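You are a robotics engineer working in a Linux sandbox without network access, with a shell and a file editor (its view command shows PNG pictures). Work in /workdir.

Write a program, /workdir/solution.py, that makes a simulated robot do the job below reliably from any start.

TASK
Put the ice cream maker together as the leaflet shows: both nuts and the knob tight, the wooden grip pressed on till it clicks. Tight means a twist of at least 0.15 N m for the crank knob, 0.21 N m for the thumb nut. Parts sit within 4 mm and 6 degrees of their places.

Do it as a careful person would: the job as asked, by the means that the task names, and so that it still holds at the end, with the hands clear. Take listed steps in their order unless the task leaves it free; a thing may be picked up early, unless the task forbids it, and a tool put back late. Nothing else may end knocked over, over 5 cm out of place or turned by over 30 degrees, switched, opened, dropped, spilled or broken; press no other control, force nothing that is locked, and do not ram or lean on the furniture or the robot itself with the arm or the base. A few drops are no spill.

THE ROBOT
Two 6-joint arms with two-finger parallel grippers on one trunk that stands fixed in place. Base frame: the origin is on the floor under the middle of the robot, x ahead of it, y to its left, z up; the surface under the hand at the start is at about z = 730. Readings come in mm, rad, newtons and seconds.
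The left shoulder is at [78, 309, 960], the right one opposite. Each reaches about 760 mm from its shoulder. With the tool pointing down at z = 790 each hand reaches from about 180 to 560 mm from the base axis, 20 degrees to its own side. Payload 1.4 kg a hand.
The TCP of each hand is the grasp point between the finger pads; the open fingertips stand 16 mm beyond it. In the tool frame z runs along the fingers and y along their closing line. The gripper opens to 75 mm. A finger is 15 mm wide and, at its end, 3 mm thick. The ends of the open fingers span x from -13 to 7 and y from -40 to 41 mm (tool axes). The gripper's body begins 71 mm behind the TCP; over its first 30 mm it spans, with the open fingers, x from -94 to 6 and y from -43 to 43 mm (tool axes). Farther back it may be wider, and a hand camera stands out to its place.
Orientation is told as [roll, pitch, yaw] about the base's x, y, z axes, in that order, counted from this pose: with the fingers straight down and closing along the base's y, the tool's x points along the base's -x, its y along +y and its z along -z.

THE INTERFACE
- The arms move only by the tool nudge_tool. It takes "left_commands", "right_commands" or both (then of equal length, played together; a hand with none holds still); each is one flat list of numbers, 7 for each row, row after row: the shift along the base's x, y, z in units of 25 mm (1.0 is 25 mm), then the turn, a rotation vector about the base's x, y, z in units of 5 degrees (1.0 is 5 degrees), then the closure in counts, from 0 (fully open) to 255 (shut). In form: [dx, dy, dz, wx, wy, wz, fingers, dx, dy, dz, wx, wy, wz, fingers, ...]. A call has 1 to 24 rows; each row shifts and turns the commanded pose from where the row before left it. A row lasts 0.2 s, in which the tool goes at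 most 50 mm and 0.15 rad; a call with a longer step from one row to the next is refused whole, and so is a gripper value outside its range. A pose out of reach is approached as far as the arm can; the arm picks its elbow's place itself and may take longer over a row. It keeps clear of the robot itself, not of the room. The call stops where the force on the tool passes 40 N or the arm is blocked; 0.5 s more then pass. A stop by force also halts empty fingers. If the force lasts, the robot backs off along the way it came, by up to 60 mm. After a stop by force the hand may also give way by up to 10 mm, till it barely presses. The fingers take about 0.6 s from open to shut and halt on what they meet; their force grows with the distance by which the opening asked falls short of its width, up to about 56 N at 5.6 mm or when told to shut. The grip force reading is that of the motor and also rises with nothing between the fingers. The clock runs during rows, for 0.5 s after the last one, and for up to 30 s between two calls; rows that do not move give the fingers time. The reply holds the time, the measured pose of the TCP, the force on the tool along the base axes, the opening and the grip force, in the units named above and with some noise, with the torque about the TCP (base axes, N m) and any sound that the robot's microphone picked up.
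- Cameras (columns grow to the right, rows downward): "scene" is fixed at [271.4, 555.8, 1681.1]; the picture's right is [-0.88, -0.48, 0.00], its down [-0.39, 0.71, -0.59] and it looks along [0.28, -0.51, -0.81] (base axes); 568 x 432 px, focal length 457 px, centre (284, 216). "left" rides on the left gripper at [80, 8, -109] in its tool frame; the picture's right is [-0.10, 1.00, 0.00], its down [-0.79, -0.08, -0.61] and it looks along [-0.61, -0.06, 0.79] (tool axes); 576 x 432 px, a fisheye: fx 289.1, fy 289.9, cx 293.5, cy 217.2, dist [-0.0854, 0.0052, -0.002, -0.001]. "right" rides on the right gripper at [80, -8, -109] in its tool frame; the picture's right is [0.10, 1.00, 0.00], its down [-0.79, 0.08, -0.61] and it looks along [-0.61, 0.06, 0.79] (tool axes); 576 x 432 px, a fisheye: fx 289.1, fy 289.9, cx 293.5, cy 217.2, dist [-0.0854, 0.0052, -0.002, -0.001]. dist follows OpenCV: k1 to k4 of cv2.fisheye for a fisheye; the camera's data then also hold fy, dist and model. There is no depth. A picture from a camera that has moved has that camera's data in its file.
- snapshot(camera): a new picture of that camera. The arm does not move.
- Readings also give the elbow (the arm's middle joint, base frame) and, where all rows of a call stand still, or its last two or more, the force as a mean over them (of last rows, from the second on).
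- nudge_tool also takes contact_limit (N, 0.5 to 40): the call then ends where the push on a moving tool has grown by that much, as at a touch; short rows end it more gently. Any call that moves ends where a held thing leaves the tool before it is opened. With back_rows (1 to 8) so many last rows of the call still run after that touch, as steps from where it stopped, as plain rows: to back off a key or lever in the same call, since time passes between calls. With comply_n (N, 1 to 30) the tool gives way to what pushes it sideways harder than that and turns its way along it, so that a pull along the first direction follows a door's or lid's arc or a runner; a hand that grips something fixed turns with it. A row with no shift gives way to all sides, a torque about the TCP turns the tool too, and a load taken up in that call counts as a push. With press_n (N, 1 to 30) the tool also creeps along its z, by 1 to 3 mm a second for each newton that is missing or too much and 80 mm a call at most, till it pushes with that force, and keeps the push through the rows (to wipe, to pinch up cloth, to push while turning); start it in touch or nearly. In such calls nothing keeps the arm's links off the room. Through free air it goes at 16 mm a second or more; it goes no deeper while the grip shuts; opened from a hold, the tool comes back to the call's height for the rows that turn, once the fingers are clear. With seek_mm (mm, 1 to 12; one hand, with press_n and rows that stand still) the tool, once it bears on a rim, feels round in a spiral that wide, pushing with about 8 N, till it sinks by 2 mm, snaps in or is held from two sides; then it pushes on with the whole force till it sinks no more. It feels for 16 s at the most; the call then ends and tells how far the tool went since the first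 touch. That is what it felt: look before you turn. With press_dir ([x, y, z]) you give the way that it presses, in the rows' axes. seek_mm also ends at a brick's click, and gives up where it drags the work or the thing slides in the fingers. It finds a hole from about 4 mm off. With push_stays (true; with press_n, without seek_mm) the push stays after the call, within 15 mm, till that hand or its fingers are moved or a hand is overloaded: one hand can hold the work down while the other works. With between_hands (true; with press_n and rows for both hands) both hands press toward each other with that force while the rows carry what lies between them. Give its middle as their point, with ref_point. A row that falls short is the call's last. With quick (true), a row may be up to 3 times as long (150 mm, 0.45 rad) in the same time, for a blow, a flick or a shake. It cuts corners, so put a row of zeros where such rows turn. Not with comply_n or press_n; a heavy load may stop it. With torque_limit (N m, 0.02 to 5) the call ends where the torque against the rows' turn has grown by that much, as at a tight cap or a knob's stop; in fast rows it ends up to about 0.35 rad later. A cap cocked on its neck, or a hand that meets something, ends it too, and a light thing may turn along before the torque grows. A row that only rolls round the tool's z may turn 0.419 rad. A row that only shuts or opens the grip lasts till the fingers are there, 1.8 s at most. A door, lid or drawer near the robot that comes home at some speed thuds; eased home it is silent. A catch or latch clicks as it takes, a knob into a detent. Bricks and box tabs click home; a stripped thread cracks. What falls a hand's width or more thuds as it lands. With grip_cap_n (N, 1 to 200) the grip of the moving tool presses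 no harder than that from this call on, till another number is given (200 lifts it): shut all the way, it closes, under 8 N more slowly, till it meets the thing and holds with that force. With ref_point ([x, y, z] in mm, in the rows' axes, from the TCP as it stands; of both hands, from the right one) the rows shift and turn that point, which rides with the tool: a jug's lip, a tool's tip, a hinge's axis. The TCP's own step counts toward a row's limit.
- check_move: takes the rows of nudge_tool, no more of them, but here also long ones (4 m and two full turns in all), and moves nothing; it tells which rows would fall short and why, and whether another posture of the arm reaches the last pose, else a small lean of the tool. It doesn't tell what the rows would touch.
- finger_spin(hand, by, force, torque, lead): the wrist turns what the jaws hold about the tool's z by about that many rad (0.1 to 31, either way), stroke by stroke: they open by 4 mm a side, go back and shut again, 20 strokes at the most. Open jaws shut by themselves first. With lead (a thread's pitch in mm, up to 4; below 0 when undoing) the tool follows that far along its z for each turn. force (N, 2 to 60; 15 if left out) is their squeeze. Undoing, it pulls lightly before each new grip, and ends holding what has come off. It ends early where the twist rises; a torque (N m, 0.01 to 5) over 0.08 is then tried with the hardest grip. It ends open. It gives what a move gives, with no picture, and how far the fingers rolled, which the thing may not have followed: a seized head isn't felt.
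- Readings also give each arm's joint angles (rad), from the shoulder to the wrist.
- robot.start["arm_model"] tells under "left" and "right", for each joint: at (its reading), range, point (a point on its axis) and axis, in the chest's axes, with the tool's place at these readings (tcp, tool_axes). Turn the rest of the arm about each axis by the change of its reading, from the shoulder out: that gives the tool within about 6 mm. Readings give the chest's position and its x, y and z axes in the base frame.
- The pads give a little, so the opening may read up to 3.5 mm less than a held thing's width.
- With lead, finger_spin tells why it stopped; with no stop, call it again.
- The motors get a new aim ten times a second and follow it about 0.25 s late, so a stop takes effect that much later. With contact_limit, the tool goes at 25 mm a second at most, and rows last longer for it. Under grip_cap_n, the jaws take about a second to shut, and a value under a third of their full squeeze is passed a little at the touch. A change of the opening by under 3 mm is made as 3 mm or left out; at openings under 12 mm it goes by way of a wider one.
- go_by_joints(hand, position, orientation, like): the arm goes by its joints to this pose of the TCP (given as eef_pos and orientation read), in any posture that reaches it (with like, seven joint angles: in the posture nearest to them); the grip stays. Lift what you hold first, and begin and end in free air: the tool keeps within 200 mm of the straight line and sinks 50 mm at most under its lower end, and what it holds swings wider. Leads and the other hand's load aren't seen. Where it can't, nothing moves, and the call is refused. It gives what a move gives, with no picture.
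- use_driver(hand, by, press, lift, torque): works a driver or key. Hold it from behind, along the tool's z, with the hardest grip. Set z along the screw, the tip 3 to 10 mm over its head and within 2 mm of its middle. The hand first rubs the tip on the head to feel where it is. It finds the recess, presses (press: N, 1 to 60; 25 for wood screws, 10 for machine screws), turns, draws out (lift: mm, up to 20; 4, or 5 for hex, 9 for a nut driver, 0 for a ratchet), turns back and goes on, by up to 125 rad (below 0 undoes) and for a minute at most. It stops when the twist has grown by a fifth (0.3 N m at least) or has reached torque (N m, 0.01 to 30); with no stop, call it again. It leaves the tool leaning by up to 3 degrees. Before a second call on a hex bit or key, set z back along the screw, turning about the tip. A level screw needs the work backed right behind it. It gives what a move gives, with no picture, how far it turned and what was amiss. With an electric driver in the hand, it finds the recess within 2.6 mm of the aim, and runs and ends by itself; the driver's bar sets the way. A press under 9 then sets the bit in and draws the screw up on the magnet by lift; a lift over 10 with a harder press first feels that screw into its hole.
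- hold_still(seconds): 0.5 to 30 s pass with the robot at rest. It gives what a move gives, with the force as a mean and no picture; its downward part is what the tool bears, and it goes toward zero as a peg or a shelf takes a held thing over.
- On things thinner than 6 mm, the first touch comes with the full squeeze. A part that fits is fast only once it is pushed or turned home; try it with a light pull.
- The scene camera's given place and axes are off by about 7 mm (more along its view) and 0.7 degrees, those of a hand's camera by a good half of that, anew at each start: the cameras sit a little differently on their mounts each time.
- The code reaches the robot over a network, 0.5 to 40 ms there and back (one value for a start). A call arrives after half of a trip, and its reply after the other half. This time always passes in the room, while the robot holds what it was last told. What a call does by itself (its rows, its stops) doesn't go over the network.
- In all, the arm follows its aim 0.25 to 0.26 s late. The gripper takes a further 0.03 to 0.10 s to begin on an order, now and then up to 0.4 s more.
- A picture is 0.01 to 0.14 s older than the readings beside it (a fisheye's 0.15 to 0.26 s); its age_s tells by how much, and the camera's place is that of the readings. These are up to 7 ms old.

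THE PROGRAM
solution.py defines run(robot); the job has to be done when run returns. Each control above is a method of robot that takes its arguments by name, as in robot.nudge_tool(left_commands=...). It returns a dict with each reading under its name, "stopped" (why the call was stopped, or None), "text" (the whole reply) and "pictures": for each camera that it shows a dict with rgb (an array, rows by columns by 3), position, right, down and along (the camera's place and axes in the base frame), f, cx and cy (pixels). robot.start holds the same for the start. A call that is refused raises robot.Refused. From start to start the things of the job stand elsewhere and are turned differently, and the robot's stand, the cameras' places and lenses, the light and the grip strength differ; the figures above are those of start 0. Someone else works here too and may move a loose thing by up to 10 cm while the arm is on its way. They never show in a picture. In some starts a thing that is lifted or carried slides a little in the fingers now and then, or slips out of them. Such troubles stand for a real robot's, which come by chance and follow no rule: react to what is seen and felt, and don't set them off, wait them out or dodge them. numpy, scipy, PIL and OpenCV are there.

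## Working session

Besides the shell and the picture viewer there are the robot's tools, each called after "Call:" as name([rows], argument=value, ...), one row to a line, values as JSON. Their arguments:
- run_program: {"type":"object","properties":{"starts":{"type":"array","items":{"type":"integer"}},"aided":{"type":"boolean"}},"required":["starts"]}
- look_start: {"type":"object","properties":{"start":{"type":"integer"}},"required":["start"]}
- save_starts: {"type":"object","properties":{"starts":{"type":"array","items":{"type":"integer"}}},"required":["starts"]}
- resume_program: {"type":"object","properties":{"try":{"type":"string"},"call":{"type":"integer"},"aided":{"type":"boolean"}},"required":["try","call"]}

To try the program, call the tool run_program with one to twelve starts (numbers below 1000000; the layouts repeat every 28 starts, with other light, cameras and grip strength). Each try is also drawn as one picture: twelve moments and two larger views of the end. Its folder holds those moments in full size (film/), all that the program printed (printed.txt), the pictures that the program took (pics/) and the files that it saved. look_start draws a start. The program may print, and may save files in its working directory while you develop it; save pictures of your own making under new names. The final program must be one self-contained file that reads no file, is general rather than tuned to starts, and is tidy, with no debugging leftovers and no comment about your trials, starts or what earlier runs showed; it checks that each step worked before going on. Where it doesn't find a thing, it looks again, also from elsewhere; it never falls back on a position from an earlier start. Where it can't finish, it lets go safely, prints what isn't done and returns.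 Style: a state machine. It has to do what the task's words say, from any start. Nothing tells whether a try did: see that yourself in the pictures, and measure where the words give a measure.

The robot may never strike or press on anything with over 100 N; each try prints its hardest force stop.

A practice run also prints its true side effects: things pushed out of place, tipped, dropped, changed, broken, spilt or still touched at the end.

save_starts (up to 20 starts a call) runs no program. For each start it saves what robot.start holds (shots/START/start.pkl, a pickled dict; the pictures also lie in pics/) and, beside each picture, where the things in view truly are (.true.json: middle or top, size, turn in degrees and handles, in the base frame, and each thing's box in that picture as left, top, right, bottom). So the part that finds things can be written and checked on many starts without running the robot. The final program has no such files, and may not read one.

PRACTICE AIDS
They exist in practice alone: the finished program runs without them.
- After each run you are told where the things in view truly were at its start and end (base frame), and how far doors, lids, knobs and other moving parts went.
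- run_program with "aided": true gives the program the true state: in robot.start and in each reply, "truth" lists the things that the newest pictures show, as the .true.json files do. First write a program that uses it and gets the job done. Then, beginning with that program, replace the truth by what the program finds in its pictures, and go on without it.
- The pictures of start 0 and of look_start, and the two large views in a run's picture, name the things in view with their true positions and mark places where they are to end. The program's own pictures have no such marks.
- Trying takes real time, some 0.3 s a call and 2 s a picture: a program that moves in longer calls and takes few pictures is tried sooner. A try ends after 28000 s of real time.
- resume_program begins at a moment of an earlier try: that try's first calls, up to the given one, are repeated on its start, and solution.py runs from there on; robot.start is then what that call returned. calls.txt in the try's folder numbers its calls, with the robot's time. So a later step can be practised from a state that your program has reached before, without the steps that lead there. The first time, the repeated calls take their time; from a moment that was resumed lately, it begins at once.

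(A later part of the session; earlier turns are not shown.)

```bash
cd /workdir; cat dev/src/90_job.py dev/src/80_skills.py | head -c 29000
```

```text
# --------------------------------------------------------------------- job

ORDER = [CAN, DASHER, LID, FRAME, NUT, NUT, BUSHING, CRANK, KNOB, GRIP]
PATIENCE, STEP_EFFORT = 10, 0.25


class State(Enum):
    SURVEY = auto()
    SEARCH = auto()
    INSPECT = auto()
    PLAN = auto()
    DRAG = auto()
    FETCH = auto()
    PUT_DOWN = auto()
    INSERT = auto()
    SCREW = auto()
    PRESS = auto()
    CHECK = auto()
    RECOVER = auto()
    FINISH = auto()
    END = auto()


class Job:
    """The state machine. Each state is the method of its name, which returns the next state.

    The effort counts the setbacks and the steps since a part was last fitted.
    """

    def __init__(self, robot):
        self.rig = Rig(robot)
        self.world = World(self.rig)
        self.site = self.transfer = self.part = None
        self.effort = self.vain_sweeps = 0

    def run(self, state=State.SURVEY):
        while state is not State.END:
            try:
                state = getattr(self, state.name.lower())()
            except Setback as setback:
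                print(f"Setback: {setback}.")
                self.effort += 1
                state = State.RECOVER if self.effort < PATIENCE else State.FINISH

    def survey(self):
        world = self.world
        pictures = sweep(world, int(self.effort))
        corrections, world.clutter = calibrate(pictures)
        for arm in self.rig.arms:
            arm.offsets, arm.mount = corrections[arm.side]
        world.find_table(pictures)
        world.parts = [Part(shape, lying(shape, world.table), lost=True) for shape in (TUB, *ORDER)]
        world.find_parts(pictures)
        world.level_on_parts(pictures)
        return State.PLAN

    def search(self):
        pictures = sweep(self.world, self.vain_sweeps)
        self.world.miss_parts(pictures)
        self.world.find_parts(pictures, after_fall=True)
        for part in self.world.parts:
            if part.lost:
                part.false_finds.clear()
                self.vain_sweeps += 1
                raise Setback(f"the {part.shape.name} is not found")
        return State.PLAN

    def inspect(self):
        see_stance(self.world, self.part, list(views(self.world, self.part.middle)))
        return State.PLAN

    def plan(self):
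        world = self.world
        waiting = [part for part in world.parts if part.shape is not TUB and not part.fitted]
        self.effort += STEP_EFFORT
        if not waiting or self.effort > PATIENCE:
            return State.FINISH
        held = next(filter(None, map(world.load_of, self.rig.arms)), None)
        if held:
            return self.begin(plan_putting_down(world, held), State.PUT_DOWN)
        if any(part.lost for part in world.parts):
            return State.SEARCH
        for self.part in waiting:
            if self.part.unsure:
                return State.INSPECT
        tub = world.part(TUB)
        if self.site is None or not self.site.reached or apart(self.site.pose, tub.pose) > 15:
            self.site = site_as_it_stands(world) or (self.site if self.site and not self.site.reached else choose_site(world))
        if not self.site.reached:
            transfer = plan_bringing_tub(world, self.site)
            return self.begin(transfer, State.DRAG if transfer and transfer.part is tub else State.FETCH)
        for self.part in waiting:
            if self.part.carrier is tub:
                return self.fastening()
        shape = min((part.shape for part in waiting), key=ORDER.index)
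        transfers = (plan_fitting(world, self.site, part) for part in waiting if part.shape is shape)
        return self.begin(max(filter(None, transfers), key=lambda transfer: transfer.seats, default=None), State.FETCH)

    def begin(self, transfer, state):
        if transfer is None:
            raise Setback("no way is found to go on")
        self.transfer, self.part = transfer, transfer.part
        park(self.world, self.rig.other(transfer.arm))
        return state

    def fastening(self):
        """The state that follows once the part is set on the assembly."""
        return State.SCREW if HANDLING[self.part.shape].twist else State.PRESS if self.part.shape is GRIP else State.CHECK

    def drag(self):
        drag(self.world, self.transfer)
        return State.PLAN

    def fetch(self):
        take(self.world, self.transfer)
        return State.INSERT if self.transfer.seats else State.PUT_DOWN

    def put_down(self):
        put_down(self.world, self.part, self.transfer.end)
        return State.PLAN

    def insert(self):
        world, site, part, arm, end = self.world, self.site, self.part, self.transfer.arm, self.transfer.end
        handling, self.rig.heard = HANDLING[part.shape], ""
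        if handling.twist:
            screwing = Screwing(world, site, part, end)
            end = upright(end[:3, 3], yaw_of(screwing.at(screwing.first - 5 * DEG) @ part.local))
        travel(world, arm, raised(end @ inverse(part.local), handling.travel + 25))
        insert(world, site, part, end, *[screwing.start] if handling.twist else [])
        rest = way_to_seat(world, site, part, part.pose)(handling.stop)
        part.put(rest @ DROOP if part.shape is CRANK else rest, world.part(TUB))
        let_go(arm, 50 if part.shape is CAN else max(40, TABLE + 255 + FINGERTIP - arm.pose[2, 3]))
        return self.fastening()

    def screw(self):
        world, part = self.world, self.part
        screwing = Screwing(world, self.site, part, part.pose)
        screwing.approach()
        screwing.run_down()
        part.put(upright(screwing.seat()), part.carrier)
        let_go(screwing.arm, 45)
        if part.shape is KNOB:
            free_crank(world, screwing.other)
        return State.CHECK

    def press(self):
        press_grip(self.world, self.part)
        return State.CHECK

    def check(self):
        world, part, seen = self.world, self.part, False
        for picture in views(world, raised(part.pose, part.shape.level)[:3, 3]):
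            see_assembly(world, picture)
            if see_on_tub(world, part, picture):
                seen = True
                if is_in_place(world, self.site, part, picture.eye):
                    part.fitted, self.effort = True, 0
                    return State.PLAN
        part.put(part.pose, None)
        part.lost = not seen
        raise Setback(f"the {part.shape.name} is not seen in its place")

    def recover(self):
        for arm in self.rig.arms:
            withdraw(self.world, arm)
        return State.SURVEY if self.world.table is None else State.PLAN

    def finish(self):
        """Lets go of everything, takes the hands away, and tells what is not done."""
        world = self.world
        for arm in self.rig.arms:
            with suppress(Setback):
                withdraw(world, arm)
            with suppress(Setback):
                transfer = world.load_of(arm) and plan_putting_down(world, world.load_of(arm))
                if transfer:
                    put_down(world, transfer.part, transfer.end)
        for arm in self.rig.arms:
            with suppress(Setback):
                park(world, arm)
        undone = ORDER[sum(part.fitted for part in world.parts):]
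        if undone:
            print("Not done:", ", ".join(shape.name for shape in undone))
        return State.END


def run(robot):
    Job(robot).run()


# ------------------------------------------------------------------ skills

BACK = pose((0, 0, -45))
PARK = DEG * vec(-40, -20, 106, 69, 90, 0)
SURVEY = DEG * np.array([
    (-30, 12, 75, 78, 74, 28), (-38, 15, 77, 74, 60, 50), (-43, -40, 111, 74, 68, 56), (16, -11, 99, 81, 78, 29),
    (20, 7, 82, 80, 93, 23), (29, 28, 43, 81, 100, -11), (49, -33, 102, 79, 115, -38), (49, -12, 113, 49, 136, -41),
    (4, 8, 89, 69, 126, -61), (-24, 22, 55, 77, 99, -75)])


def room_for(world, arm, opening, but=()):
    other = world.rig.other(arm)
    return world.space(arm, opening, but, more=[arm_skin(other, other.joints)])


def travel(world, arm, goal):
    """Takes the arm to a pose of the tool or to joint angles, clear of everything."""
    q = goal if goal.ndim == 1 else arm.angles_for(arm.within_reach(goal))
    if q is None:
        raise Setback(f"a pose is out of the {arm.name} arm's reach")
    if world.load_of(arm):
        arm.swing(*room_for(world, arm, arm.opening).path(q, world.peril), speed=0.5)
    else:
        arm.swing(*room_for(world, arm, 75).path(q, lambda points: 1), speed=0.9)


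def park(world, arm):
    if abs(arm.joints - PARK).max() > 5 * DEG:
        travel(world, arm, PARK)


def sweep(world, repeat):
    """Pictures of the whole table, from both hands. Each repeat takes them from other places."""
    pictures = []
    for arm in world.rig.arms:
        park(world, world.rig.other(arm))
        for q in SURVEY + np.sin(2.4 * repeat) * DEG * vec(12, 0, 0, 0, -8, 25):
            if arm.leeway(q) > 0 and room_for(world, arm, 75).clearance(q) > 10:
                with suppress(Setback):
                    travel(world, arm, q)
                    pictures.append(arm.look())
    return pictures


def views(world, point):
    """Pictures of this point: first from where the nearer hand is, then from other sides."""
    near, far = sorted(world.rig.arms, key=lambda arm: length(arm.pose[:3, 3] - point))
    tools, pictures = [pinch(point, -70, yaw, lean) for yaw in range(0, 360, 20) for lean in (10, 40)], [near.look()]
    yield pictures[0]
    for arm in (near, far, near):
        tools = [tool for tool in tools if length((tool @ arm.mount)[:3, 3] - pictures[-1].eye) > 110]
        index = world.space(arm, 75).station([[tool] for tool in tools])[1]
        if index is not None:
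            park(world, world.rig.other(arm))
            travel(world, arm, tools[index])
            pictures.append(arm.look())
            yield pictures[-1]


def rise(arm, height, way=raised):
    arm.glide(arm.within_reach(way(arm.pose, height)), speed=0.35)


def close_on(arm, tool, width, force, what):
    """Brings the open fingers to the tool pose and shuts them on a thing of this width."""
    arm.settle(tool, 1.5)
    arm.grip(0, force)
    if not max(width - 5, 0.8) < arm.opening < width + 5:
        raise Setback(f"the fingers have not closed on the {what}")
    arm.held_width = arm.opening


def check_hold(world, part, picture, size):
    arm = part.carrier
    if not see_in_hand(world, part, picture, size) or arm.opening < max(arm.held_width - 3, 0.8):
        raise Setback(f"the {part.shape.name} has slid in the fingers")


def let_go(arm, height, way=raised):
    arm.relax()
    arm.grip(arm.opening + 18)
    rise(arm, height, way)
    arm.grip(75)


def back_off(arm):
    """Lets go and draws the level fingers back."""
    arm.relax()
    arm.grip(arm.opening + 28)
    arm.glide(arm.pose @ BACK)
    arm.grip(75)


def comes_loose(arm):
    """Tugs lightly upward. Returns whether the held part comes along."""
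    before = arm.pose
    arm.glide(raised(before, 6))
    return arm.pose[2, 3] - before[2, 3] > 3.5


def lift_of(world, part):
    """How far the part has to rise to be free of the table, or of the assembly."""
    handling, foot = HANDLING[part.shape], part.skin[:, 2].min()
    if apart(part.pose, world.part(TUB).pose) > 125 or foot < TABLE + 8:
        return TABLE + handling.lift - foot
    return apply(world.part(handling.host).pose, handling.seat)[2] + handling.travel + 20 - part.pose[2, 3]


def withdraw(world, arm):
    """Gets a hand clear after a setback. It keeps a part only if that is loose."""
    arm.relax()
    part = world.load_of(arm)
    if part and arm.opening < 0.8:
        part.put(settled(part.shape, part.pose), None)
        part.lost = True
    elif part and HANDLING[part.shape].twist and not comes_loose(arm):
        part.put(part.pose, world.part(TUB))
    elif part:
        rise(arm, max(lift_of(world, part), 0))
        return
    if arm.closure > 0 and tilt_of(arm.pose) < 105 * DEG:
        back_off(arm)
    elif arm.closure > 0:
        let_go(arm, 45)


def take(world, transfer):
    """Takes a part up, and sees how it sits in the fingers."""
    part, arm, grasp = transfer.part, transfer.arm, transfer.grasp
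    handling, hold = HANDLING[part.shape], inverse(part.pose) @ transfer.pick
    arm.ask_width(75)
    travel(world, arm, above(transfer.pick, handling.lift))
    see_loose(world, part, arm.look())
    arm.ask_width(grasp.opening)
    arm.settle(above(part.pose @ hold, handling.lift - 15), 2.5, 3)
    close_on(arm, part.pose @ hold, grasp.width, handling.force, part.shape.name)
    slid = (inverse(arm.pose) @ part.pose @ hold)[:3, 3] * (1, 0, 1)
    part.put(arm.pose @ pose(slid) @ inverse(hold), arm)
    if handling.twist and part.pose[2, 3] > TABLE + 180 and not comes_loose(arm):
        raise Setback(f"the {part.shape.name} is on its thread")
    for _ in range(3):
        rise(arm, lift_of(world, part), raised if part.pose[2, 3] > TABLE + 150 else above)
        check_hold(world, part, arm.look(), 1.5)
        if lift_of(world, part) < 25:
            return


def lower(arm, way, height, push=4.0):
    """Goes down the way, a tool pose for each height, in short legs till the load rests on something.

    Returns the height at which it rests under a light push.
    """
    foot = way(0)[2, 3]
    left = arm.pose[2, 3] - foot
    while left > height + 1:
        step = min(left - height, 8)
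        arm.glide(way(left - step), speed=0.2)
        before, left = left, arm.pose[2, 3] - foot
        if before - left < step / 2:
            break
    arm.push(-push * UP)
    return arm.pose[2, 3] - foot


def put_down(world, part, spot):
    """Sets the held part on the table. If its hold is not seen, it is let down by touch alone."""
    arm, lift = part.carrier, HANDLING[part.shape].lift
    travel(world, arm, above(spot @ inverse(part.local), lift))
    seen = see_in_hand(world, part, arm.look(), 0.7)
    tool = arm.within_reach(spot @ inverse(part.local))
    if seen:
        arm.settle(above(tool, 7), 2)
    if lower(arm, lambda height: above(tool, height), -2, push=1.5) > (12 if seen else lift):
        raise Setback(f"the {part.shape.name} does not come down on the table")
    part.put(settled(part.shape, part.pose), None)
    part.unsure = abs(tilt_of(spot) - tilt_of(part.shape.rest)) > 5 * DEG
    let_go(arm, lift, above)
    if not part.unsure:
        see_loose(world, part, arm.look())


def way_to_seat(world, site, part, like):
    """For each height over its seat, the held part's pose. It is turned as nearly like this as it fits."""
    handling = HANDLING[part.shape]
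    seat = min(seats_of(world, part, site), key=lambda seat: apart(seat, like))
    turn = yaw_of(like) - yaw_of(seat)
    seat = seat @ upright((0, 0, 0), turn - (wrap(turn, handling.seat_period) if handling.seat_period else 0))
    aside = np.zeros(3)
    if part.shape in (LID, FRAME):
        aside = (apply(world.part(DASHER).pose, 208 * UP) - seat[:3, 3]) * (1, 1, 0)
    return lambda height: moved(seat, height * UP + aside * np.interp(height, (22, handling.travel - 28), (0, 1)))


def next_try(misses, line):
    """The likeliest place of a seat after misses at these places, all in units of its catch.

    It is most in doubt along the level line of sight.
    """
    grid = np.mgrid[-5:5.1:0.2, -5:5.1:0.2, 0:1].T[0]
    squares = (grid @ line / 1.4) ** 2 + (grid @ np.cross(UP, line) / 0.9) ** 2
    chances = np.exp(-squares / 2) + 0.03 * np.exp(-squares / 12)
    for miss in misses:
        chances *= 1 - 0.7 * np.exp(-length(grid - miss) ** 4)
    return grid.reshape(-1, 3)[ndimage.gaussian_filter(chances, 2.5).argmax()]


def insert(world, site, part, like, takes=lambda: True):
    """Sets the held part on its seat, or on the tip of its thread, and tries anew till it takes."""
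    arm, handling = part.carrier, HANDLING[part.shape]
    height, error, misses = handling.travel + 4, 0.0, []
    line = (part.pose - arm.pose @ arm.mount)[:3, 3]

    def sight(size, shift=np.zeros(3), spin=0):
        picture = arm.look()
        check_hold(world, part, picture, 0.5)
        see_seat(world, part, picture, size)
        way, shift = way_to_seat(world, site, part, like), shift + line / line[2] * np.clip(error, -4, 4)
        return lambda height: moved(way(height), shift, handling.spin * spin * UP) @ inverse(part.local)

    arm.settle(arm.within_reach(sight(1.0)(height + 2)), 1.5)
    if handling.twist:
        # A touch on the stud, off its middle, tells the error along the line of sight.
        way = sight(0.4, 4.5 * arm.pose[:3, 1])
        arm.settle(way(height), 0.7)
        error = lower(arm, way, handling.travel - 2) - handling.travel
        arm.glide(raised(arm.pose, 5))
    for spin in (0,) * 6 + (1, -1, 0, 2, -2, 0) * 3:
        aim = next_try(misses, unit(line * (1, 1, 0)))
        way = sight(0.4, handling.catch * aim, spin)
        arm.settle(way(height), 0.7)
        left = lower(arm, way, handling.stop)
        misses += [aim, *[aim + (arm.pose - way(left))[:3, 3] / handling.catch] * 2]
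        if left < handling.stop + handling.slack and takes():
            return
        if handling.twist:
            error += max(left - handling.travel, 0) / 2
        height = min(left + 5, handling.travel + 4)
        arm.glide(way(height))
    raise Setback(f"the {part.shape.name} does not go home")


def is_in_place(world, site, part, eye):
    """Whether the part is on its seat. A picture from this eye tells little along the line of sight."""
    shift, turn = difference(part.pose, way_to_seat(world, site, part, part.pose)(0))
    line = unit(part.pose[:3, 3] - eye)
    leeway = 2.4 if part.shape is CRANK and not world.part(KNOB).fitted else 1
    return length(shift - 0.6 * (shift @ line) * line) < 3 * leeway and length(turn[:2]) < 6 * DEG * leeway


def drag(world, transfer):
    """Pulls the tub over the table by its wall, and watches how it follows."""
    tub, arm, grasp, end = transfer.part, transfer.arm, transfer.grasp, levelled(transfer.end)
    arm.ask_width(75)
    travel(world, arm, raised(transfer.pick, 50))
    see_assembly(world, arm.look(), spin=1.5)
    arm.ask_width(grasp.opening)
    arm.settle(raised(tub.pose @ grasp.tool, 35), 2.5, 3)
    close_on(arm, tub.pose @ grasp.tool, grasp.width, 200, "tub")
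    held, pull = arm.pose, 4.0
    for _ in range(int(apart(tub.pose, end) / 20) + 12):
        start, before = levelled(tub.pose), arm.pose
        shift, turn = difference(end, start)
        stride = np.r_[shift[:2], 0, 100 * turn[2]]
        if length(stride) < 10:
            break
        share = min(1, 35 / length(stride))
        tool = moved(spun(held, start[:3, 3], share * turn[2]), share * shift * (1, 1, 0))
        if arm.angles_for(tool, 2 * DEG) is None:
            break
        drift = unit(stride * (1, 1, 1, 0.6))
        lead = arm.give(pull * drift[:3] + 3 * UP, 60 * pull * drift[3] * UP, at=apply(start, 130 * UP))
        arm.glide(tool, lead=lead)
        shift, turn = difference(arm.pose, before)
        tub.put(moved(spun(tub.pose, before[:3, 3], turn[2]), shift * (1, 1, 0)), None)
        see_assembly(world, arm.look(), 1.5, spin=3)
        gone = np.r_[(tub.pose - start)[:2, 3], 0, 100 * wrap(yaw_of(tub.pose) - yaw_of(start))] @ unit(stride)
        pull = np.clip(pull + 2.5 * (1 - gone / length(share * stride)), 3, 12)
        held = moved(held, (arm.pose - held)[:3, 3] * (1, 1, 0), difference(arm.pose, held)[1] * UP)
    let_go(arm, 50)
    see_assembly(world, arm.look(), 1.5, spin=3)


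def level_crank(world):
    """The crank's pose when it does not droop."""
    return upright(apply(world.part(DASHER).pose, HANDLING[CRANK].seat), yaw_of(world.part(CRANK).pose))


def pin_of(crank):
    """An upright frame at the middle of the pin of a crank in this pose."""
    return levelled(crank @ pose((CRANK_PIN_X, 0, 22)))


def pin_grasp(world, arm):
    """The tool's pose in the pin's frame for holding the crank."""
    crank = world.part(CRANK)
    pin, level = pin_of(crank.pose), pin_of(level_crank(world))
    choices = [[pin @ grasp @ BACK, pin @ grasp, level @ grasp] for grasp in PIN_GRASPS]
    index = world.space(arm, 36, but=[crank, world.part(KNOB)]).station(choices)[1]
    if index is None:
        raise Setback("the crank's pin is out of reach")
    return PIN_GRASPS[index]


def steady_crank(world, arm):
    """Takes the crank by its pin and holds it level, so that it cannot turn along with the knob."""
    crank, grasp = world.part(CRANK), pin_grasp(world, arm)
    travel(world, arm, pin_of(crank.pose) @ grasp @ BACK)
    picture = arm.look()
    see_assembly(world, picture)
    see_on_tub(world, crank, picture)
    arm.ask_width(36)
    close_on(arm, pin_of(crank.pose) @ grasp, 7.8, 40, "crank's pin")
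    crank.put(level_crank(world), crank.carrier)
    arm.settle(pin_of(crank.pose) @ grasp, 3, tries=2)


def free_crank(world, arm):
    crank = world.part(CRANK)
    pin = apply(arm.pose, (0, 0, FINGERTIP - PIN_DEPTH))
    crank.put(upright(crank.pose[:3, 3], bearing(pin - crank.pose[:3, 3])), crank.carrier)
    back_off(arm)


class Screwing:
    """An upright hand that turns a part on its thread, stroke by stroke.

    Angles are the hand's yaw, counted from the direction away from the arm's base.
    A stroke runs from the angle first to the angle last. The other hand holds the crank for the knob.
    """

    def __init__(self, world, site, part, like):
        self.world, self.part, self.handling = world, part, HANDLING[part.shape]
        self.arm, self.other = site.arm, world.rig.other(site.arm)
        self.seat = lambda: way_to_seat(world, site, part, like)(0)[:3, 3]
        self.outward, self.height = bearing(self.seat() - arm_base(self.arm.side)), self.handling.stop
        self.width = self.handling.grasps[0].width
        beside = self.other.joints
        if part.shape is KNOB and not self.other.closure:
            beside = self.other.angles_for(pin_of(level_crank(world)) @ pin_grasp(world, self.other))
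        space = world.space(self.arm, self.width + 16, [*world.assembly(), part], [arm_skin(self.other, beside)])
        angles = np.arange(-140, 141, 4) * DEG
        joints = [self.arm.angles_for(self.at(angle), 3 * DEG) for angle in angles]
        arcs = ndimage.label([q is not None and space.clearance(q) > 6 for q in joints])[0]
        arc = angles[arcs == np.bincount(arcs, arcs > 0).argmax()]
        if not arcs.any() or arc[-1] - arc[0] < 50 * DEG:
            raise Setback(f"there is no room to turn the {part.shape.name}")
        self.first, self.last = arc[-1], arc[0]

    def at(self, angle):
        return pose(self.seat() + (self.height + 6.5 + FINGERTIP) * UP, tool_axes(self.outward + angle))

    @property
    def angle(self):
        return wrap(yaw_of(self.arm.pose) + np.pi - self.outward)

    def roll(self, end, way=None, push=0.0, speed=1.0, **options):
        """Turns the hand to this angle. Returns whether a torque limit stopped it."""
        arm, angles = self.arm, np.linspace(self.angle, end, int(abs(end - self.angle) / 0.1) + 2)
        aims = arm.aims_along(*map(way or self.at, angles[1:]))
        aims += [jacobian(arm.side, q, forward(arm.side, q)[:3, 3])[2] * -push / STIFFNESS for q in aims]
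        return arm.send(arm.paced(aims, speed), **options)

    def steady(self):
        if self.part.shape is KNOB and not self.other.closure:
            steady_crank(self.world, self.other)

    def start(self):
        """Turns the held part onto its thread. Returns whether a light tug leaves it there."""
        self.steady()
        tool, centre, angle = self.arm.pose, self.part.pose[:3, 3], self.angle
        self.roll(max(self.last, angle - np.pi), lambda now: spun(tool, centre, now - angle), push=3, speed=0.6)
        if not comes_loose(self.arm):
            return True
        self.roll(angle, lambda now: spun(raised(tool, 6), centre, now - angle))
        return False

    def regrip(self, angle, force):
        self.arm.glide(self.arm.pose)
        self.arm.grip(self.width + 16)
        self.roll(angle)
        see_assembly(self.world, self.arm.look(), 0.5)
        close_on(self.arm, self.at(angle), self.width, force, self.part.shape.name)

    def approach(self):
        """Brings the open hand down around the part, which is on its thread."""
        self.steady()
        travel(self.world, self.arm, raised(self.at(self.first), 40))
        picture = self.arm.look()
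        see_assembly(self.world, picture)
        if not see_on_tub(self.world, self.part, picture, 1.5):
            self.part.lost = True
            raise Setback(f"the {self.part.shape.name} is not seen on its thread")
        self.height = np.clip(self.part.pose[2, 3] - self.seat()[2], 0, self.handling.stop)
        self.arm.ask_width(self.width + 16)
        self.arm.settle(raised(self.at(self.first), 20), 2)
        self.arm.settle(self.at(self.first), 2)

    def run_down(self):
        """Turns the part with a light grip till it takes some twist, and then tight."""
        margins = itertools.chain((0.12, 0.10, 0.08, 0.06), itertools.repeat(0.04))
        for _ in range(int(10 * 2 * np.pi / (self.first - self.last))):
            self.regrip(self.first, self.handling.force)
            resisted = self.roll(self.last, torque_limit=0.13)
            self.height = max(self.height - PITCH * (self.first - self.angle) / (2 * np.pi), 0)
            if resisted and self.tighten(self.handling.twist + next(margins)):
                return
        raise Setback(f"the {self.part.shape.name} does not get tight")

    def tighten(self, wanted):
        """Turns on in small steps with the hardest grip. Returns whether this twist was reached."""
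        self.regrip(np.clip(self.angle, self.last + 50 * DEG, self.first), 200)
        twist = 0
        for _ in range(14):
            self.roll(self.angle - twist * 1000 / STIFFNESS[5] - 3 * DEG)
            twist = max(self.arm.torque[2] - WRIST_DRAG, 0)
            if twist > wanted:
                return True
        return False


def press_grip(world, grip):
    """Presses on the wooden grip's head with shut fingers, harder and harder till it clicks."""
    head = levelled(grip.pose)
    for pushes, arm in itertools.product(HEAD_PUSHES, world.rig.arms):
        tools = [head @ push for push in pushes]
        cost, index = world.space(arm, 0, but=[grip]).station([[raised(tool, 25), raised(tool, -5)] for tool in tools])
        if cost < 2:
            break
    else:
        raise Setback("the wooden grip's head is out of reach")
    park(world, world.rig.other(arm))
    travel(world, arm, raised(tools[index], 25))
    picture = arm.look()
    see_seat(world, grip, picture, 1.0)
    if not see(world, grip, picture, spread(2, 2, 1, 0)):
        raise Setback("the wooden grip is not seen on its pin")
    top = apply(grip.pose, 52 * UP)
    tool = moved(tools[index], top - apply(head, 52 * UP))
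    arm.grip(0, 30)
    arm.settle(raised(tool, 4), 1)
    lower(arm, lambda height: raised(tool, height), -1)
    for _ in range(8):
        if world.rig.has_heard_click() or arm.force[2] > 30:
            break
        arm.push(-4 * UP)
    arm.relax()
    rise(arm, 25)
    arm.grip(75)
    if not world.rig.has_heard_click():
        raise Setback("the wooden grip has not clicked")
    grip.put(levelled(world.part(CRANK).pose @ pose(HANDLING[GRIP].seat)), grip.carrier)
```

```bash
cd /workdir; cat dev/src/90_job.py dev/src/80_skills.py | tail -c +29001; cat dev/wrap.py
```

```text
# ======== dev wrapper ========
import pickle as _pickle, time as _time, traceback as _tb, os as _os, builtins as _bi
np.set_printoptions(precision=2, suppress=True, linewidth=200)
class Recorder:
    def __init__(s, robot):
        s._r = robot; s.start = robot.start; s.Refused = robot.Refused; s.n = 0; s.log = []; s.truth = None; s.pics = 0; s.wall = 0; s.t = 0
    def __getattr__(s, name):
        def call(**kw):
            s.n += 1; t0 = _time.time()
            r = getattr(s._r, name)(**kw); s.wall += _time.time() - t0
            e = {k: v for k, v in r.items() if k != 'pictures'}; s.t = r.get('time', s.t)
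            if name == 'snapshot':
                s.pics += 1; s.truth = r.get('truth')
                e['shot'] = {k: v for k, v in r['pictures'][kw['camera']].items() if k != 'rgb'}
            else:
                e.pop('truth', None)
                odd = [l for l in r['text'].split('\n') if (l.split(':')[0] not in r or 'reach' in l or 'heard' in l) and 'joints allow' not in l and l.strip()]
                if odd: note('  TEXT', *odd)
            s.log.append((s.n, name, kw, e))
            return r
        return call
PICS = []; DEV = {}
def note(*a):
    R = DEV['R']; open('notes.txt', 'a').write(' '.join([f'[{R.n} {R.t:.0f}s]', *[f'{x:.2f}' if isinstance(x, (float, np.floating)) else str(x) for x in a]]) + '\n')
def print(*a): note('PRINT', *a)
_look = Arm.look
def _parts(w):
    ix = lambda c: None if c is None else c.name if isinstance(c, Arm) else w.parts.index(c)
    return [(p.shape.name, p.local, ix(p.carrier), p.pose) for p in w.parts]
def _logged_look(self, *a, **k):
    p = _look(self, *a, **k); R = self.rig.robot
    p.n = R.n; p.truth = R.truth
    PICS.append(dict(n=R.n, k=R.pics, side=p.side, joints=p.joints, opening=p.opening, tool=p.tool, camera=p.camera, truth=R.truth, shot=R.log[-1][3]['shot'], parts=_parts(DEV['job'].world), fits=[]))
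    return p
Arm.look = _logged_look
_fit = fit
def _name(mesh): return ([s.name for s in globals().values() if isinstance(s, Shape) and s.mesh is mesh] + ['tub'])[0]
def fit(mesh, prior, doubt, pictures, scenery=()):
    r = _fit(mesh, prior, doubt, pictures, scenery)
    if len(PICS) > DEV['survey'] and len(pictures) < 4: PICS[-1]['fits'].append((_name(mesh), prior, r.pose, r.support, r.count))
    return r
_sighting = sighting
def sighting(mesh, prior, doubt, picture, scenery, guesses=()):
    n = len(PICS[-1]['fits']); T = _sighting(mesh, prior, doubt, picture, scenery, guesses); F = PICS[-1]['fits'][n:]
    F = F[:1] + sorted(F[1:], key=lambda f: f[3])[-1:]
    if T is not None: PICS[-1]['fits'].append((_name(mesh), prior, T, 0, 0))
    s, t = difference(F[-1][2] if T is None else T, prior)
    note('  see', _name(mesh), *['%.2f/%d' % f[3:] for f in F], s.round(1), (t / DEG).round(1), 'NONE' if T is None else ''); return T
_lower = lower
def lower(arm, way, height, push=4.0):
    n = DEV['R'].n; h0 = arm.pose[2, 3] - way(0)[2, 3]; left = _lower(arm, way, height, push); s, t = difference(arm.pose, way(left))
    note(' lower from %.1f to %.1f (%.1f) in' % (h0, left, height), DEV['R'].n - n, s[:2].round(1), (t / DEG).round(1)); return left
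_roll = Screwing.roll
def _logged_roll(self, end, way=None, push=0.0, speed=1.0, **o):
    r = _roll(self, end, way, push, speed, **o); s, t = difference(self.arm.pose, (way or self.at)(self.angle))
    note('  roll %.0f at %.0f h %.1f Tz %.2f' % (end / DEG, self.angle / DEG, self.height, self.arm.torque[2]), s.round(1), 'w', self.arm.opening, 'STOP' if r else ''); return r
Screwing.roll = _logged_roll
def checkpoint(job, state):
    world, rig = job.world, job.rig; R = rig.robot
    if not R.log or R.log[-1][1] == 'snapshot': rig.call('hold_still', seconds=0.5)
    t = job.transfer; own = {k: v for k, v in job.__dict__.items() if k not in ('rig', 'world', 'site', 'transfer', 'part')}
    S = dict(n=R.n, stand=rig.stand, table=world.table, clutter=world.clutter, parts=_parts(world), flags=[(p.fitted, p.lost, p.unsure) for p in world.parts], state=state, own=_pickle.dumps(own) if _plain(own) else None,
             site=job.site and (job.site.arm.name, job.site.pose, job.site.reached), transfer=t and (world.parts.index(t.part), t.arm.name, (t.grasp.tool, t.grasp.width, t.grasp.cost), t.pick, t.drop, t.seats), ends=t and (None, t.end), part=job.part and world.parts.index(job.part),
             arms=[{k: v for k, v in a.__dict__.items() if k != 'rig'} for a in rig.arms])
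    _pickle.dump(S, open(f'state_{R.n}.pkl', 'wb')); _pickle.dump(dict(log=R.log, pics=PICS), open('rec.pkl', 'wb'))
def _plain(x):
    try: _pickle.dumps(x); return True
    except Exception: return False
def restore(world, path, job=None):
    S = _pickle.load(open(path, 'rb')); rig = world.rig; rig.robot.n = S['n']; rig.stand = S['stand']; world.table = S['table']; world.clutter = S['clutter']
    for a, d in zip(rig.arms, S['arms']): a.__dict__.update(d); a.take_readings(); a.held_width = d.get('held_width', a.opening)
    shapes = {s.name: s for s in globals().values() if isinstance(s, Shape)}
    world.parts = [Part(shapes[n], L) for n, L, c, _ in S['parts']]
    for p, (_, _, c, _) in zip(world.parts, S['parts']): p.carrier = None if c is None else world.parts[c] if isinstance(c, int) else rig.arms[c == 'right']
    for p, f in zip(world.parts, S.get('flags', [])): p.fitted, p.lost, p.unsure = (*f, False)[:3]
    if job and S.get('site'): job.site = Site(rig.arms[S['site'][0] == 'right'], *S['site'][1:])
    if job and S.get('transfer'): t = S['transfer']; job.transfer = Transfer(world.parts[t[0]], rig.arms[t[1] == 'right'], Grasp(*t[2]), *t[3:]); job.transfer.end = S['ends'][1]; job.part = world.parts[S.get('part') or t[0]]
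    if job and S.get('own'): job.__dict__.update(_pickle.loads(S['own']))
    return S.get('state', 'PLAN')
def _wrap_state(name):
    method = getattr(Job, name.lower())
    def wrapped(self):
        t = self.transfer
        if name != 'SURVEY' and (DEV['R'].log or name != DEV.get('first')): checkpoint(self, name)
        note(name, *(['%s %s lean %.0f' % (t.part.shape.name, t.arm.name, 180 - tilt_of(t.pick) / DEG), t.pick[:2, 3].round(), '->', t.drop[:2, 3].round()] if t and name in ('FETCH', 'DRAG') else []))
        if name == 'PLAN' and self.part and self.part.fitted: truth_rel(self.world, self.part)
        if DEV.get('until') and DEV['until'](self, name): return State.END
        lost = [p for p in self.world.parts if p.lost]
        try:
            try: return method(self)
            finally:
                if name == 'SEARCH': truth_lost(lost)
                if name == 'INSPECT': truth_lost([self.part], 4)
        except Setback: note('  at', *[f'{f.name}:{f.lineno}' for f in _tb.extract_tb(_sys.exc_info()[2])[1:]]); raise
    setattr(Job, name.lower(), wrapped)
import sys as _sys
for _s in State:
    if _s is not State.END: _wrap_state(_s.name)
def run(robot):
    R = DEV['R'] = Recorder(robot); t0 = _time.time(); c0 = _time.process_time(); job = DEV['job'] = Job(R); DEV['survey'] = 20
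    try:
        state = 'SURVEY'
        if robot.start['time'] > 1:
            state = DEV['first'] = restore(job.world, RESUME(robot.start), job); DEV['survey'] = 0
        job.run(State[DEV.get('force', state)])
    except Exception: _bi.print(_tb.format_exc()[-700:]); note(_tb.format_exc())
    _pickle.dump(dict(log=R.log, pics=PICS), open('rec.pkl', 'wb'))
    _bi.print('calls', R.n, 'wall %.0f cpu %.0f' % (_time.time() - t0, _time.process_time() - c0), 'fitted', sum(p.fitted for p in job.world.parts), *[l.split('PRINT')[1].strip()[:110] for l in open('notes.txt') if 'PRINT' in l][-5:])
def RESUME(start):
    """the saved state whose joints are those of this moment"""
    import glob
    q = np.r_[np.delete(start['left_joint angles'], 2), np.delete(start['right_joint angles'], 2)]; best = (9, None)
    for f in sorted(glob.glob(f'/workdir/runs/{DEV.get("from", "")}*/state_*.pkl')):
        S = _pickle.load(open(f, 'rb')); d = abs(np.r_[S['arms'][0]['motors'], S['arms'][1]['motors']] - q).max()
        if d < best[0] + 1e-9: best = (d, f)
    note('RESUME', *best); return best[1]
TRUE = {'wooden tub': 100.5, 'cream can': 72.5, 'dasher': 112, 'can lid': 14, 'top frame': 14, 'thumb nut': 7, 'white bushing': 4.5, 'crank': 18, 'crank knob': 9.5, 'wooden grip': 26}
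def truth_rel(world, part):
    tr = DEV['R'].truth or []; tub = [t for t in tr if t['name'] == 'wooden tub']
    if not tub: return
    T = upright((*tub[0]['centre'][:2], 730), tub[0]['yaw'] * DEG)
    for t in tr:
        c = apply(inverse(T), t['centre'])
        if t['name'] in TRUE and part.shape.name in t['name'] and length(c[:2]) < 130:
            note('   truth', t['name'], (c - (0, 0, TRUE[t['name']])).round(1), 'yaw', round(t['yaw'] - tub[0]['yaw'], 1), 'tilt', t.get('tilt'))

def truth_lost(lost, n=20):
    for p in lost:
        T = {(t['name'], tuple(t['centre'])): t for e in PICS[-n:] for t in e['truth'] or [] if p.shape.name in t['name'] and t['name'] in TRUE}
        print('lost', p.shape.name, 'no' if p.lost else (p.middle.round(), round(tilt_of(p.pose) / DEG)), 'true', *[(t['centre'], t.get('tilt')) for t in T.values()])
```

```bash
cd /workdir; cat dev/src/70_world.py dev/src/72_handling.py
```

```text
# ------------------------------------------------------------------- world

@dataclass(eq=False)
class Part:
    """A part and its pose in the frame of its carrier: a hand, another part or none.

    It is unsure till a close look has shown which way up it lies. Its false_finds
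    are places at which such a look has not shown it.
    """
    shape: Shape
    local: np.ndarray
    carrier: object = None
    fitted: bool = False
    lost: bool = False
    unsure: bool = False
    false_finds: list = field(default_factory=list)

    @property
    def pose(self):
        return self.local if self.carrier is None else self.carrier.pose @ self.local

    def put(self, T, carrier):
        self.carrier = carrier
        self.local = T if carrier is None else inverse(carrier.pose) @ T

    @property
    def skin(self):
        return apply(self.pose, self.shape.mesh.skin(4))

    @property
    def middle(self):
        return apply(self.pose, self.shape.middle)

    @property
    def stance(self):
        return stance_of(self.shape, self.pose)

    @property
    def has_fallen(self):
        return self.stance is not self.shape


def balls(points, radius):
    return np.column_stack([points, np.full(len(points), radius)])


@lru_cache(None)
def hand_balls(opening):
    """The hand, its camera and its wrist as balls in the tool frame."""
    return np.vstack([balls(fingers(opening).skin(6), 4), balls(PALM.skin(14), 10),
                      [(80, 0, -112, 30), (45, 0, -110, 25), (15, 0, -100, 25), (-44, 0, -166, 48)]])


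def arm_balls(arm, q, on_hand):
    """The arm at these angles as balls, with those that its hand bears."""
    T, points, _ = chain(arm.side, q)
    links = np.vstack([np.linspace(points[2], points[3], 5), points[3:5].mean(0)])
    links = apply(arm.rig.stand, np.vstack([apply(T, on_hand[:, :3]), links]))
    return np.column_stack([links, np.r_[on_hand[:, 3], [48] * 6]])


SHELL = unit(np.array([way for way in itertools.product((-1.0, 0, 1), repeat=3) if any(way)]))


def skin_of(body):
    """Points on the surface of these balls."""
    big = body[body[:, 3] > 10]
    return np.vstack([body[:, :3], (big[:, None, :3] + big[:, None, 3:] * SHELL).reshape(-1, 3)])


def arm_skin(arm, q):
    upper_arm = balls(apply(arm.rig.stand, np.linspace(*chain(arm.side, q)[1][1:3], 5)), 48)
    return skin_of(np.vstack([upper_arm, arm_balls(arm, q, hand_balls(round(arm.opening)))]))


class Space:
    """The room that one arm has to move in, with its fingers and its load."""

    def __init__(self, arm, points, opening, load=None):
        self.arm, self.tree = arm, cKDTree(points, balanced_tree=False)
        self.on_hand = hand_balls(round(opening))
        if load is not None:
            self.on_hand = np.vstack([self.on_hand, balls(apply(load.local, load.shape.mesh.skin(9)), 4)])

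    def clearance(self, q):
        """The gap to the nearest thing. Fingers and load may come down to the table.

        The robot keeps clear of its own body by what its motors read, so that gap counts too.
        """
        arm = self.arm
        body = arm_balls(arm, q, self.on_hand)
        gaps = body[:, 2] - TABLE
        gaps[(body[:, 3] < 5) & (gaps > 2)] += 20
        to_body = body_gaps(apply(inverse(arm.rig.stand), body[:, :3]))
        if (to_body - body[:, 3]).min() < 60:
            as_read = arm_balls(arm, arm.motors_for(q), self.on_hand)[:, :3]
            to_body = np.minimum(to_body + 5, body_gaps(apply(inverse(arm.rig.stand), as_read)))
        gaps = np.minimum(gaps, to_body)
        for chosen, reach in ((body[:, 3] <= 10, 42), (body[:, 3] > 10, 80)):
            distances = self.tree.query(body[chosen, :3], distance_upper_bound=reach)[0]
            gaps[chosen] = np.minimum(gaps[chosen], distances)
        return min((gaps - body[:, 3]).min(), 32)

    def station(self, choices):
        """Of these rows of tool poses, the one that suits the arm best: its cost and its index."""
        ranked, best = [], (np.inf, None)
        for index, poses in enumerate(choices):
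            angles = list(itertools.takewhile(lambda q: q is not None, (
                self.arm.angles_for(T, 2 * DEG) for T in poses)))
            if len(angles) == len(poses):
                tight = max(0, 1 - min(map(self.arm.leeway, angles)) / (14 * DEG))
                ranked.append((2 * tight ** 2 + 0.2 * angles[0][5] ** 2, index, angles))
        for cost, index, angles in sorted(ranked):
            if cost >= best[0]:
                break
            gap = min(map(self.clearance, angles))
            if gap > 0:
                best = min(best, (cost + 3 * max(0, 1 - gap / 15) ** 2, index))
        return best

    def lowest(self, q):
        return apply(self.arm.pose_at(q), self.on_hand[:, :3])[:, 2].min()

    def vias(self, start, goal, count=160):
        """Joint angles strewn above and around the direct way."""
        arm, chance = self.arm, np.random.default_rng(0)
        low, high = sorted(arm.pose_at(q)[2, 3] for q in (start, goal))
        for size in np.linspace(0, 1, count) ** 1.5:
            T = arm.pose_at(start + np.clip(chance.uniform(-0.5, 1.5), 0, 1) * (goal - start))
            shift = chance.normal(0, 130 * size, 3)
            shift[2] = chance.uniform(low, max(high + 60, TABLE + 400)) - T[2, 3]
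            via = arm.angles_for(arm.within_reach(moved(T, shift)))
            if via is not None:
                yield via

    def path(self, goal, dread):
        """The joint angles that lead to the goal at the least cost, clear of everything.

        The cost is the way's length, weighted by the function dread of the tool's place.
        The gap to other things may be narrow at the two ends only.
        """
        ends, vias = [self.arm.joints, goal], list(self.vias(self.arm.joints, goal))
        places, gaps = np.array([self.arm.pose_at(q)[:3, 3] for q in ends]), vec(*map(self.clearance, ends))
        floor = min(TABLE + 40, *[self.lowest(q) - 3 for q in ends])

        def is_free(q):
            needed = min(margin, *gaps - 3 + margin / 120 * length(places - self.arm.pose_at(q)[:3, 3]))
            return self.clearance(q) >= needed and self.lowest(q) > floor

        @lru_cache(None)
        def is_open(a, b, margin):
            count = int(spans[a, b] / 20) + 1
            shares = (np.random.default_rng(0).permutation(count) + 0.5) / count
            return all(is_free(nodes[a] + share * (nodes[b] - nodes[a])) for share in shares)

        for margin in (24, 15, 7):
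            nodes = np.array([*ends, *filter(is_free, vias)])
            spans = abs(nodes[:, None] - nodes) @ vec(500, 500, 450, 280, 200, 130)
            points = np.array([self.arm.pose_at(q)[:3, 3] for q in nodes])
            costs = (80 + spans) * sum(dread(points[:, None] * share + points * (1 - share)) for share in (0.2, 0.5, 0.8))
            for _ in range(1500):
                before, route = dijkstra(costs, indices=1, return_predecessors=True)[1], [0]
                while route[-1] > 1 or route == [0]:
                    route.append(before[route[-1]])
                if route[-1] < 0:
                    break
                shut = next((leg for leg in zip(route, route[1:]) if not is_open(*sorted(leg), margin)), None)
                if shut is None:
                    return nodes[route[1:]]
                costs[shut] = costs[shut[::-1]] = np.inf
        raise Setback(f"the {self.arm.name} arm finds no free way")


class World:
    """What is known of the table, the parts and the other things in the room."""

    def __init__(self, rig):
        self.rig, self.parts = rig, []
        self.table, self.clutter = None, np.zeros((0, 3))

    def part(self, shape):
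        return next(part for part in self.parts if part.shape is shape)

    def load_of(self, arm):
        return next((part for part in self.parts if part.carrier is arm), None)

    def scenery(self, *but):
        gone = [*but, *(self.assembly() if self.part(TUB).lost else [])]
        return [(part.shape.mesh, part.pose) for part in self.parts if part not in gone and not part.lost]

    def loose(self):
        return [part for part in self.parts if part.carrier is None and part.shape is not TUB]

    def assembly(self):
        return [part for part in self.parts if part.carrier is self.part(TUB) or part.shape is TUB]

    def without(self, parts):
        """The world as it would be without these parts."""
        world, parts = copy(self), list(parts)
        world.parts = [part for part in self.parts if part not in parts]
        return world

    def obstacles(self, *but):
        points = [part.skin for part in self.parts if part not in but]
        return np.vstack([*points, skin_of(balls(self.clutter, 35))])

    def space(self, arm, opening, but=(), more=()):
        """The room for this arm and its load among the things, and among more points."""
        load = self.load_of(arm)
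        return Space(arm, np.vstack([self.obstacles(load, *but), *more]), opening, None if load in but else load)

    def on_table(self, points):
        """How far these points lie within the table's edge."""
        inside = TABLE_TOP.mesh.vertices.max(0) - abs(apply(inverse(self.table), points))
        return inside[..., :2].min(-1)

    def peril(self, points):
        """How bad it would be to lose a thing at these points: worse from high up and near the table's edge."""
        return 1 + (points[..., 2] - TABLE) / 40 * np.interp(self.on_table(points), (0, 200), (3, 1))

    def level(self, plane, pictures):
        """Changes the base frame so that this pose's plane becomes the table top."""
        change = upright((*plane[:2, 3], TABLE), yaw_of(plane)) @ inverse(plane)
        self.rig.stand = change @ self.rig.stand
        self.table, self.clutter = change @ self.table, apply(change, self.clutter)
        for picture in pictures:
            picture.tool, picture.camera = change @ picture.tool, change @ picture.camera
        for part in self.parts:
            part.local = change @ part.local

    def find_table(self, pictures):
        _, T = next(Overview(pictures, [], (-150, -900), (1400, 1100), 8).candidates(TABLE_TOP, 1))
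        result = fit(TABLE_TOP.mesh, T, spread(6, 6, 1, 0.7), pictures)
        if result.support < 0.25:
            raise Setback("the table is not found")
        self.table = result.pose
        self.level(self.table, pictures)

    def miss_parts(self, pictures):
        """Notes which things on the table are no longer where they were."""
        for part in self.parts:
            if part.carrier is None and not part.lost:
                scenery = self.scenery(part)
                views = views_of(part.shape, part.pose, pictures, scenery, 6)
                result = fit(part.shape.mesh, part.pose, spread(3, 2, 0.3, 3), views, scenery)
                part.lost = len(views) > 2 and result.support < 0.25

    def find_parts(self, pictures, after_fall=False):
        """Seeks the lost parts on the table."""
        corners = apply(self.table, TABLE_TOP.mesh.vertices)[:, :2]
        overview = Overview(pictures, self.scenery(), np.maximum(corners.min(0), (100, -750)),
                            np.minimum(corners.max(0), (950, 850)))
        for part in filter(lambda part: part.lost, self.parts):
            shape, taken = part.shape, [T[:3, 3] for _, T in self.scenery()] + part.false_finds
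            T = overview.find(shape.stances if after_fall else [shape], self.scenery(), taken)
            if T is not None and shape is TUB:
                T = max(turns(T, TUB.period), key=lambda T: T[:3, 0] @ part.pose[:3, 0])
            if T is not None:
                part.put(T, None)
                part.lost, part.unsure = False, after_fall and bool(shape.falls)

    def level_on_parts(self, pictures):
        """Takes the plane that the parts stand on for the table top."""
        found = [part for part in self.parts if not part.lost]
        feet = np.array([(part.pose @ inverse(part.shape.rest))[:3, 3] for part in found])
        middle = feet.mean(0)
        level, height = (feet - middle)[:, :2], (feet - middle)[:, 2]
        slope = np.linalg.solve(level.T @ level + 200 ** 2 * np.eye(2), level.T @ height)
        self.level(pose(middle, rot((slope[1], -slope[0], 0))), pictures)
        over = self.clutter[(self.clutter[:, 2] > TABLE + 15) & (length(self.clutter - middle) < 1200)]
        self.clutter = over[cKDTree(np.vstack([part.skin for part in found])).query(over)[0] > 25]


# ---------------------------------------------------------------- handling

FINGERTIP = FINGER_SECTIONS[0][0]


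@dataclass(eq=False)
class Grasp:
    """A pose of the tool in a part's frame, and the part's width there. A spare one is for the table only."""
    tool: np.ndarray
    width: float
    cost: float = 0.0
    spare: bool = False

    @property
    def opening(self):
        return min(self.width + 28, 75)


def pinch(point, depth, yaw, lean):
    """The tool's pose with its fingertips this far past the point."""
    return pose(point, tool_axes(yaw * DEG, lean * DEG)) @ pose((0, 0, depth - FINGERTIP))


def pinches(width, point, depth, leans, yaws=(0,), frame=pose(), spare=False):
    """Grasps at a point with each of these leans and yaws, the first ones at the least cost."""
    return [Grasp(frame @ pinch(point, depth - abs(lean) / 20, yaw, lean), width,
                  2 * spare + rank / 5 + abs(wrap(yaw, 180)) / 100, spare or lean < -15)
            for rank, lean in enumerate(leans) for yaw in yaws]


def above(tool, height):
    """The tool's pose this much higher: straight up, or back along the fingers if they lean backward."""
    return tool @ pose(height / tool[2, 2] * UP) if 0.25 < tool[2, 0] < 0.75 else raised(tool, height)


@dataclass(eq=False)
class Handling:
    """How a shape is taken, and where it goes.

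    The grasps hold after each turn by grasp_period too. The seat is a place in the host's
    frame, and the part fits there after each turn by seat_period. It goes down to it by
    travel, from as far aside as catch and as far askew as spin. A light push leaves it at
    stop over the seat, give or take slack. A threaded part is then screwed on till it
    bears the twist, in N m.
    A fallen part is taken across its waist, a width and a point, and tipped up by tipping.
    """
    grasps: list
    grasp_period: float
    force: float
    host: Shape
    seat: tuple
    seat_period: float
    travel: float
    catch: float
    spin: float = 0.0
    stop: float = 0.0
    slack: float = 4.0
    twist: float = 0.0
    lift: float = 45.0
    waist: tuple = None
    tipping: float = 75 * DEG


HANDLING = {
    CAN: Handling(
        [grasp for y in (49, -49) for grasp in pinches(3, (0, y, 131), 9, (20, 30, 10, 45, 0, 60))],
        0, force=60, host=TUB, seat=(0, 0, 12), seat_period=0, travel=140, catch=3, tipping=90 * DEG),
    DASHER: Handling(
        pinches(13.6, (0, 0, 178), 12, (30, 20, 45, 60, 75, -30)),
        0, force=50, host=CAN, seat=(0, 0, 4), seat_period=0, travel=141, catch=2, slack=2.5, lift=70,
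        waist=(13.6, (0, 0, 160)), tipping=90 * DEG),
    LID: Handling(
        pinches(32, (0, 0, 21), 7, (20, 30, 10, 40, 0, -20, -33)),
        0, force=50, host=CAN, seat=(0, 0, 137), seat_period=0, travel=91, catch=1.4),
    FRAME: Handling(
        pinches(35.8, (0, 0, 18), 7, (20, 10, 30, 0, 40, -30), (0, 18, -18, 36, -36)),
        np.pi, force=55, host=TUB, seat=(0, 0, 181), seat_period=np.pi, travel=59, catch=1.4, spin=0.6 * DEG),
    NUT: Handling(
        pinches(27.7, (0, 0, 9.5), 6, (0, 10, 20, 30, 40, -20, -33)),
        0, force=35, host=TUB, seat=(STUD_X, 0, 190.4), seat_period=0, travel=10.6, catch=1.3,
        stop=8.2, slack=1.2, twist=0.21, waist=(27.7, (0, 0, 9.6))),
    BUSHING: Handling(
        pinches(30, (0, 0, 6), 4, (10, 20, 0, 30, 40, -20, -33)),
        0, force=35, host=DASHER, seat=(0, 0, 192.7), seat_period=0, travel=31.3, catch=1,
        waist=(30, (0, 0, 4.5))),
    CRANK: Handling(
        pinches(22.9, (0, 0, 7), 5, (10, 20, 0, 30, 40, -30), (0, 180))
        + pinches(7.8, (CRANK_PIN_X, 0, 24), 9, (20, 40, -30), range(0, 360, 30), spare=True),
        2 * np.pi, force=50, host=DASHER, seat=(0, 0, 202.4), seat_period=np.pi / 2, travel=21.6, catch=1.3,
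        spin=6 * DEG, lift=55, waist=(7.8, (CRANK_PIN_X, 0, 26))),
    KNOB: Handling(
        pinches(23.6, (0, 0, 8.5), 6.5, (0, 10, 20, 30, 40, -20, -33)),
        0, force=35, host=DASHER, seat=(0, 0, 213.4), seat_period=0, travel=10.6, catch=1.2,
        stop=8.2, slack=1.2, twist=0.15, waist=(23.6, (0, 0, 7.5))),
    GRIP: Handling(
        pinches(22, (-2, 0, 12), 8, (0, -10, 10, 25, 40, -30), (0, 180), inverse(GRIP.rest))
        + pinches(52, (0, 0, 11), 8, (20, 30, 40, -30), (90, -90), inverse(GRIP.rest), spare=True),
        2 * np.pi, force=45, host=CRANK, seat=(CRANK_PIN_X, 0, 8.7), seat_period=0, travel=26.8, catch=1.8,
        stop=2, slack=6),
}
TUB_GRASPS = [Grasp(turned @ pose((0, 87.7, 149.3), rot_x(-3.8 * DEG)) @ pinch((0, 0, 0), 20 + lean / 6, yaw, lean),
                    11.6, lean / 40)
              for lean in (0, 15, 30, 45, 60) for yaw in (0, 180) for turned in turns(pose(), 20 * DEG)]
TIPPING_LEANS, PLAIN_LEANS = ((0, -35), (180, 40)), ((0, 0), (180, 0), (0, 25), (180, 20))
PITCH, PIN_DEPTH = 1.25, 10
DROOP = pose((-0.9, 0, 2.5), rot_y(10 * DEG))
PIN_GRASPS = [pinch((0, 0, 0), PIN_DEPTH, 180 + yaw, lean) for yaw in range(-60, 61, 10) for lean in (90, 82)]
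HEAD_PUSHES = [[turned @ pinch((0, 0, 52), 0, 0, lean) for turned in turns(pose(), 0)] for lean in (0, 10, 20, 30)]


@lru_cache(None)
def grasps_across(shape, stance, leans):
    """Grasps on a fallen part, as deep as the table lets them be. Each lean is a yaw from its top, and a lean."""
    if HANDLING[shape].waist is None:
        return HANDLING[shape].grasps
    width, point = HANDLING[shape].waist
    tools = [pinch(apply(stance.rest, point), 12 if shape is DASHER else 5, *lean) for lean in leans]
    rises = [max(0, 2 - apply(tool, fingers(round(width)).vertices)[:, 2].min()) for tool in tools]
    return [Grasp(inverse(stance.rest) @ raised(tool, rise), width) for tool, rise in zip(tools, rises)]
```

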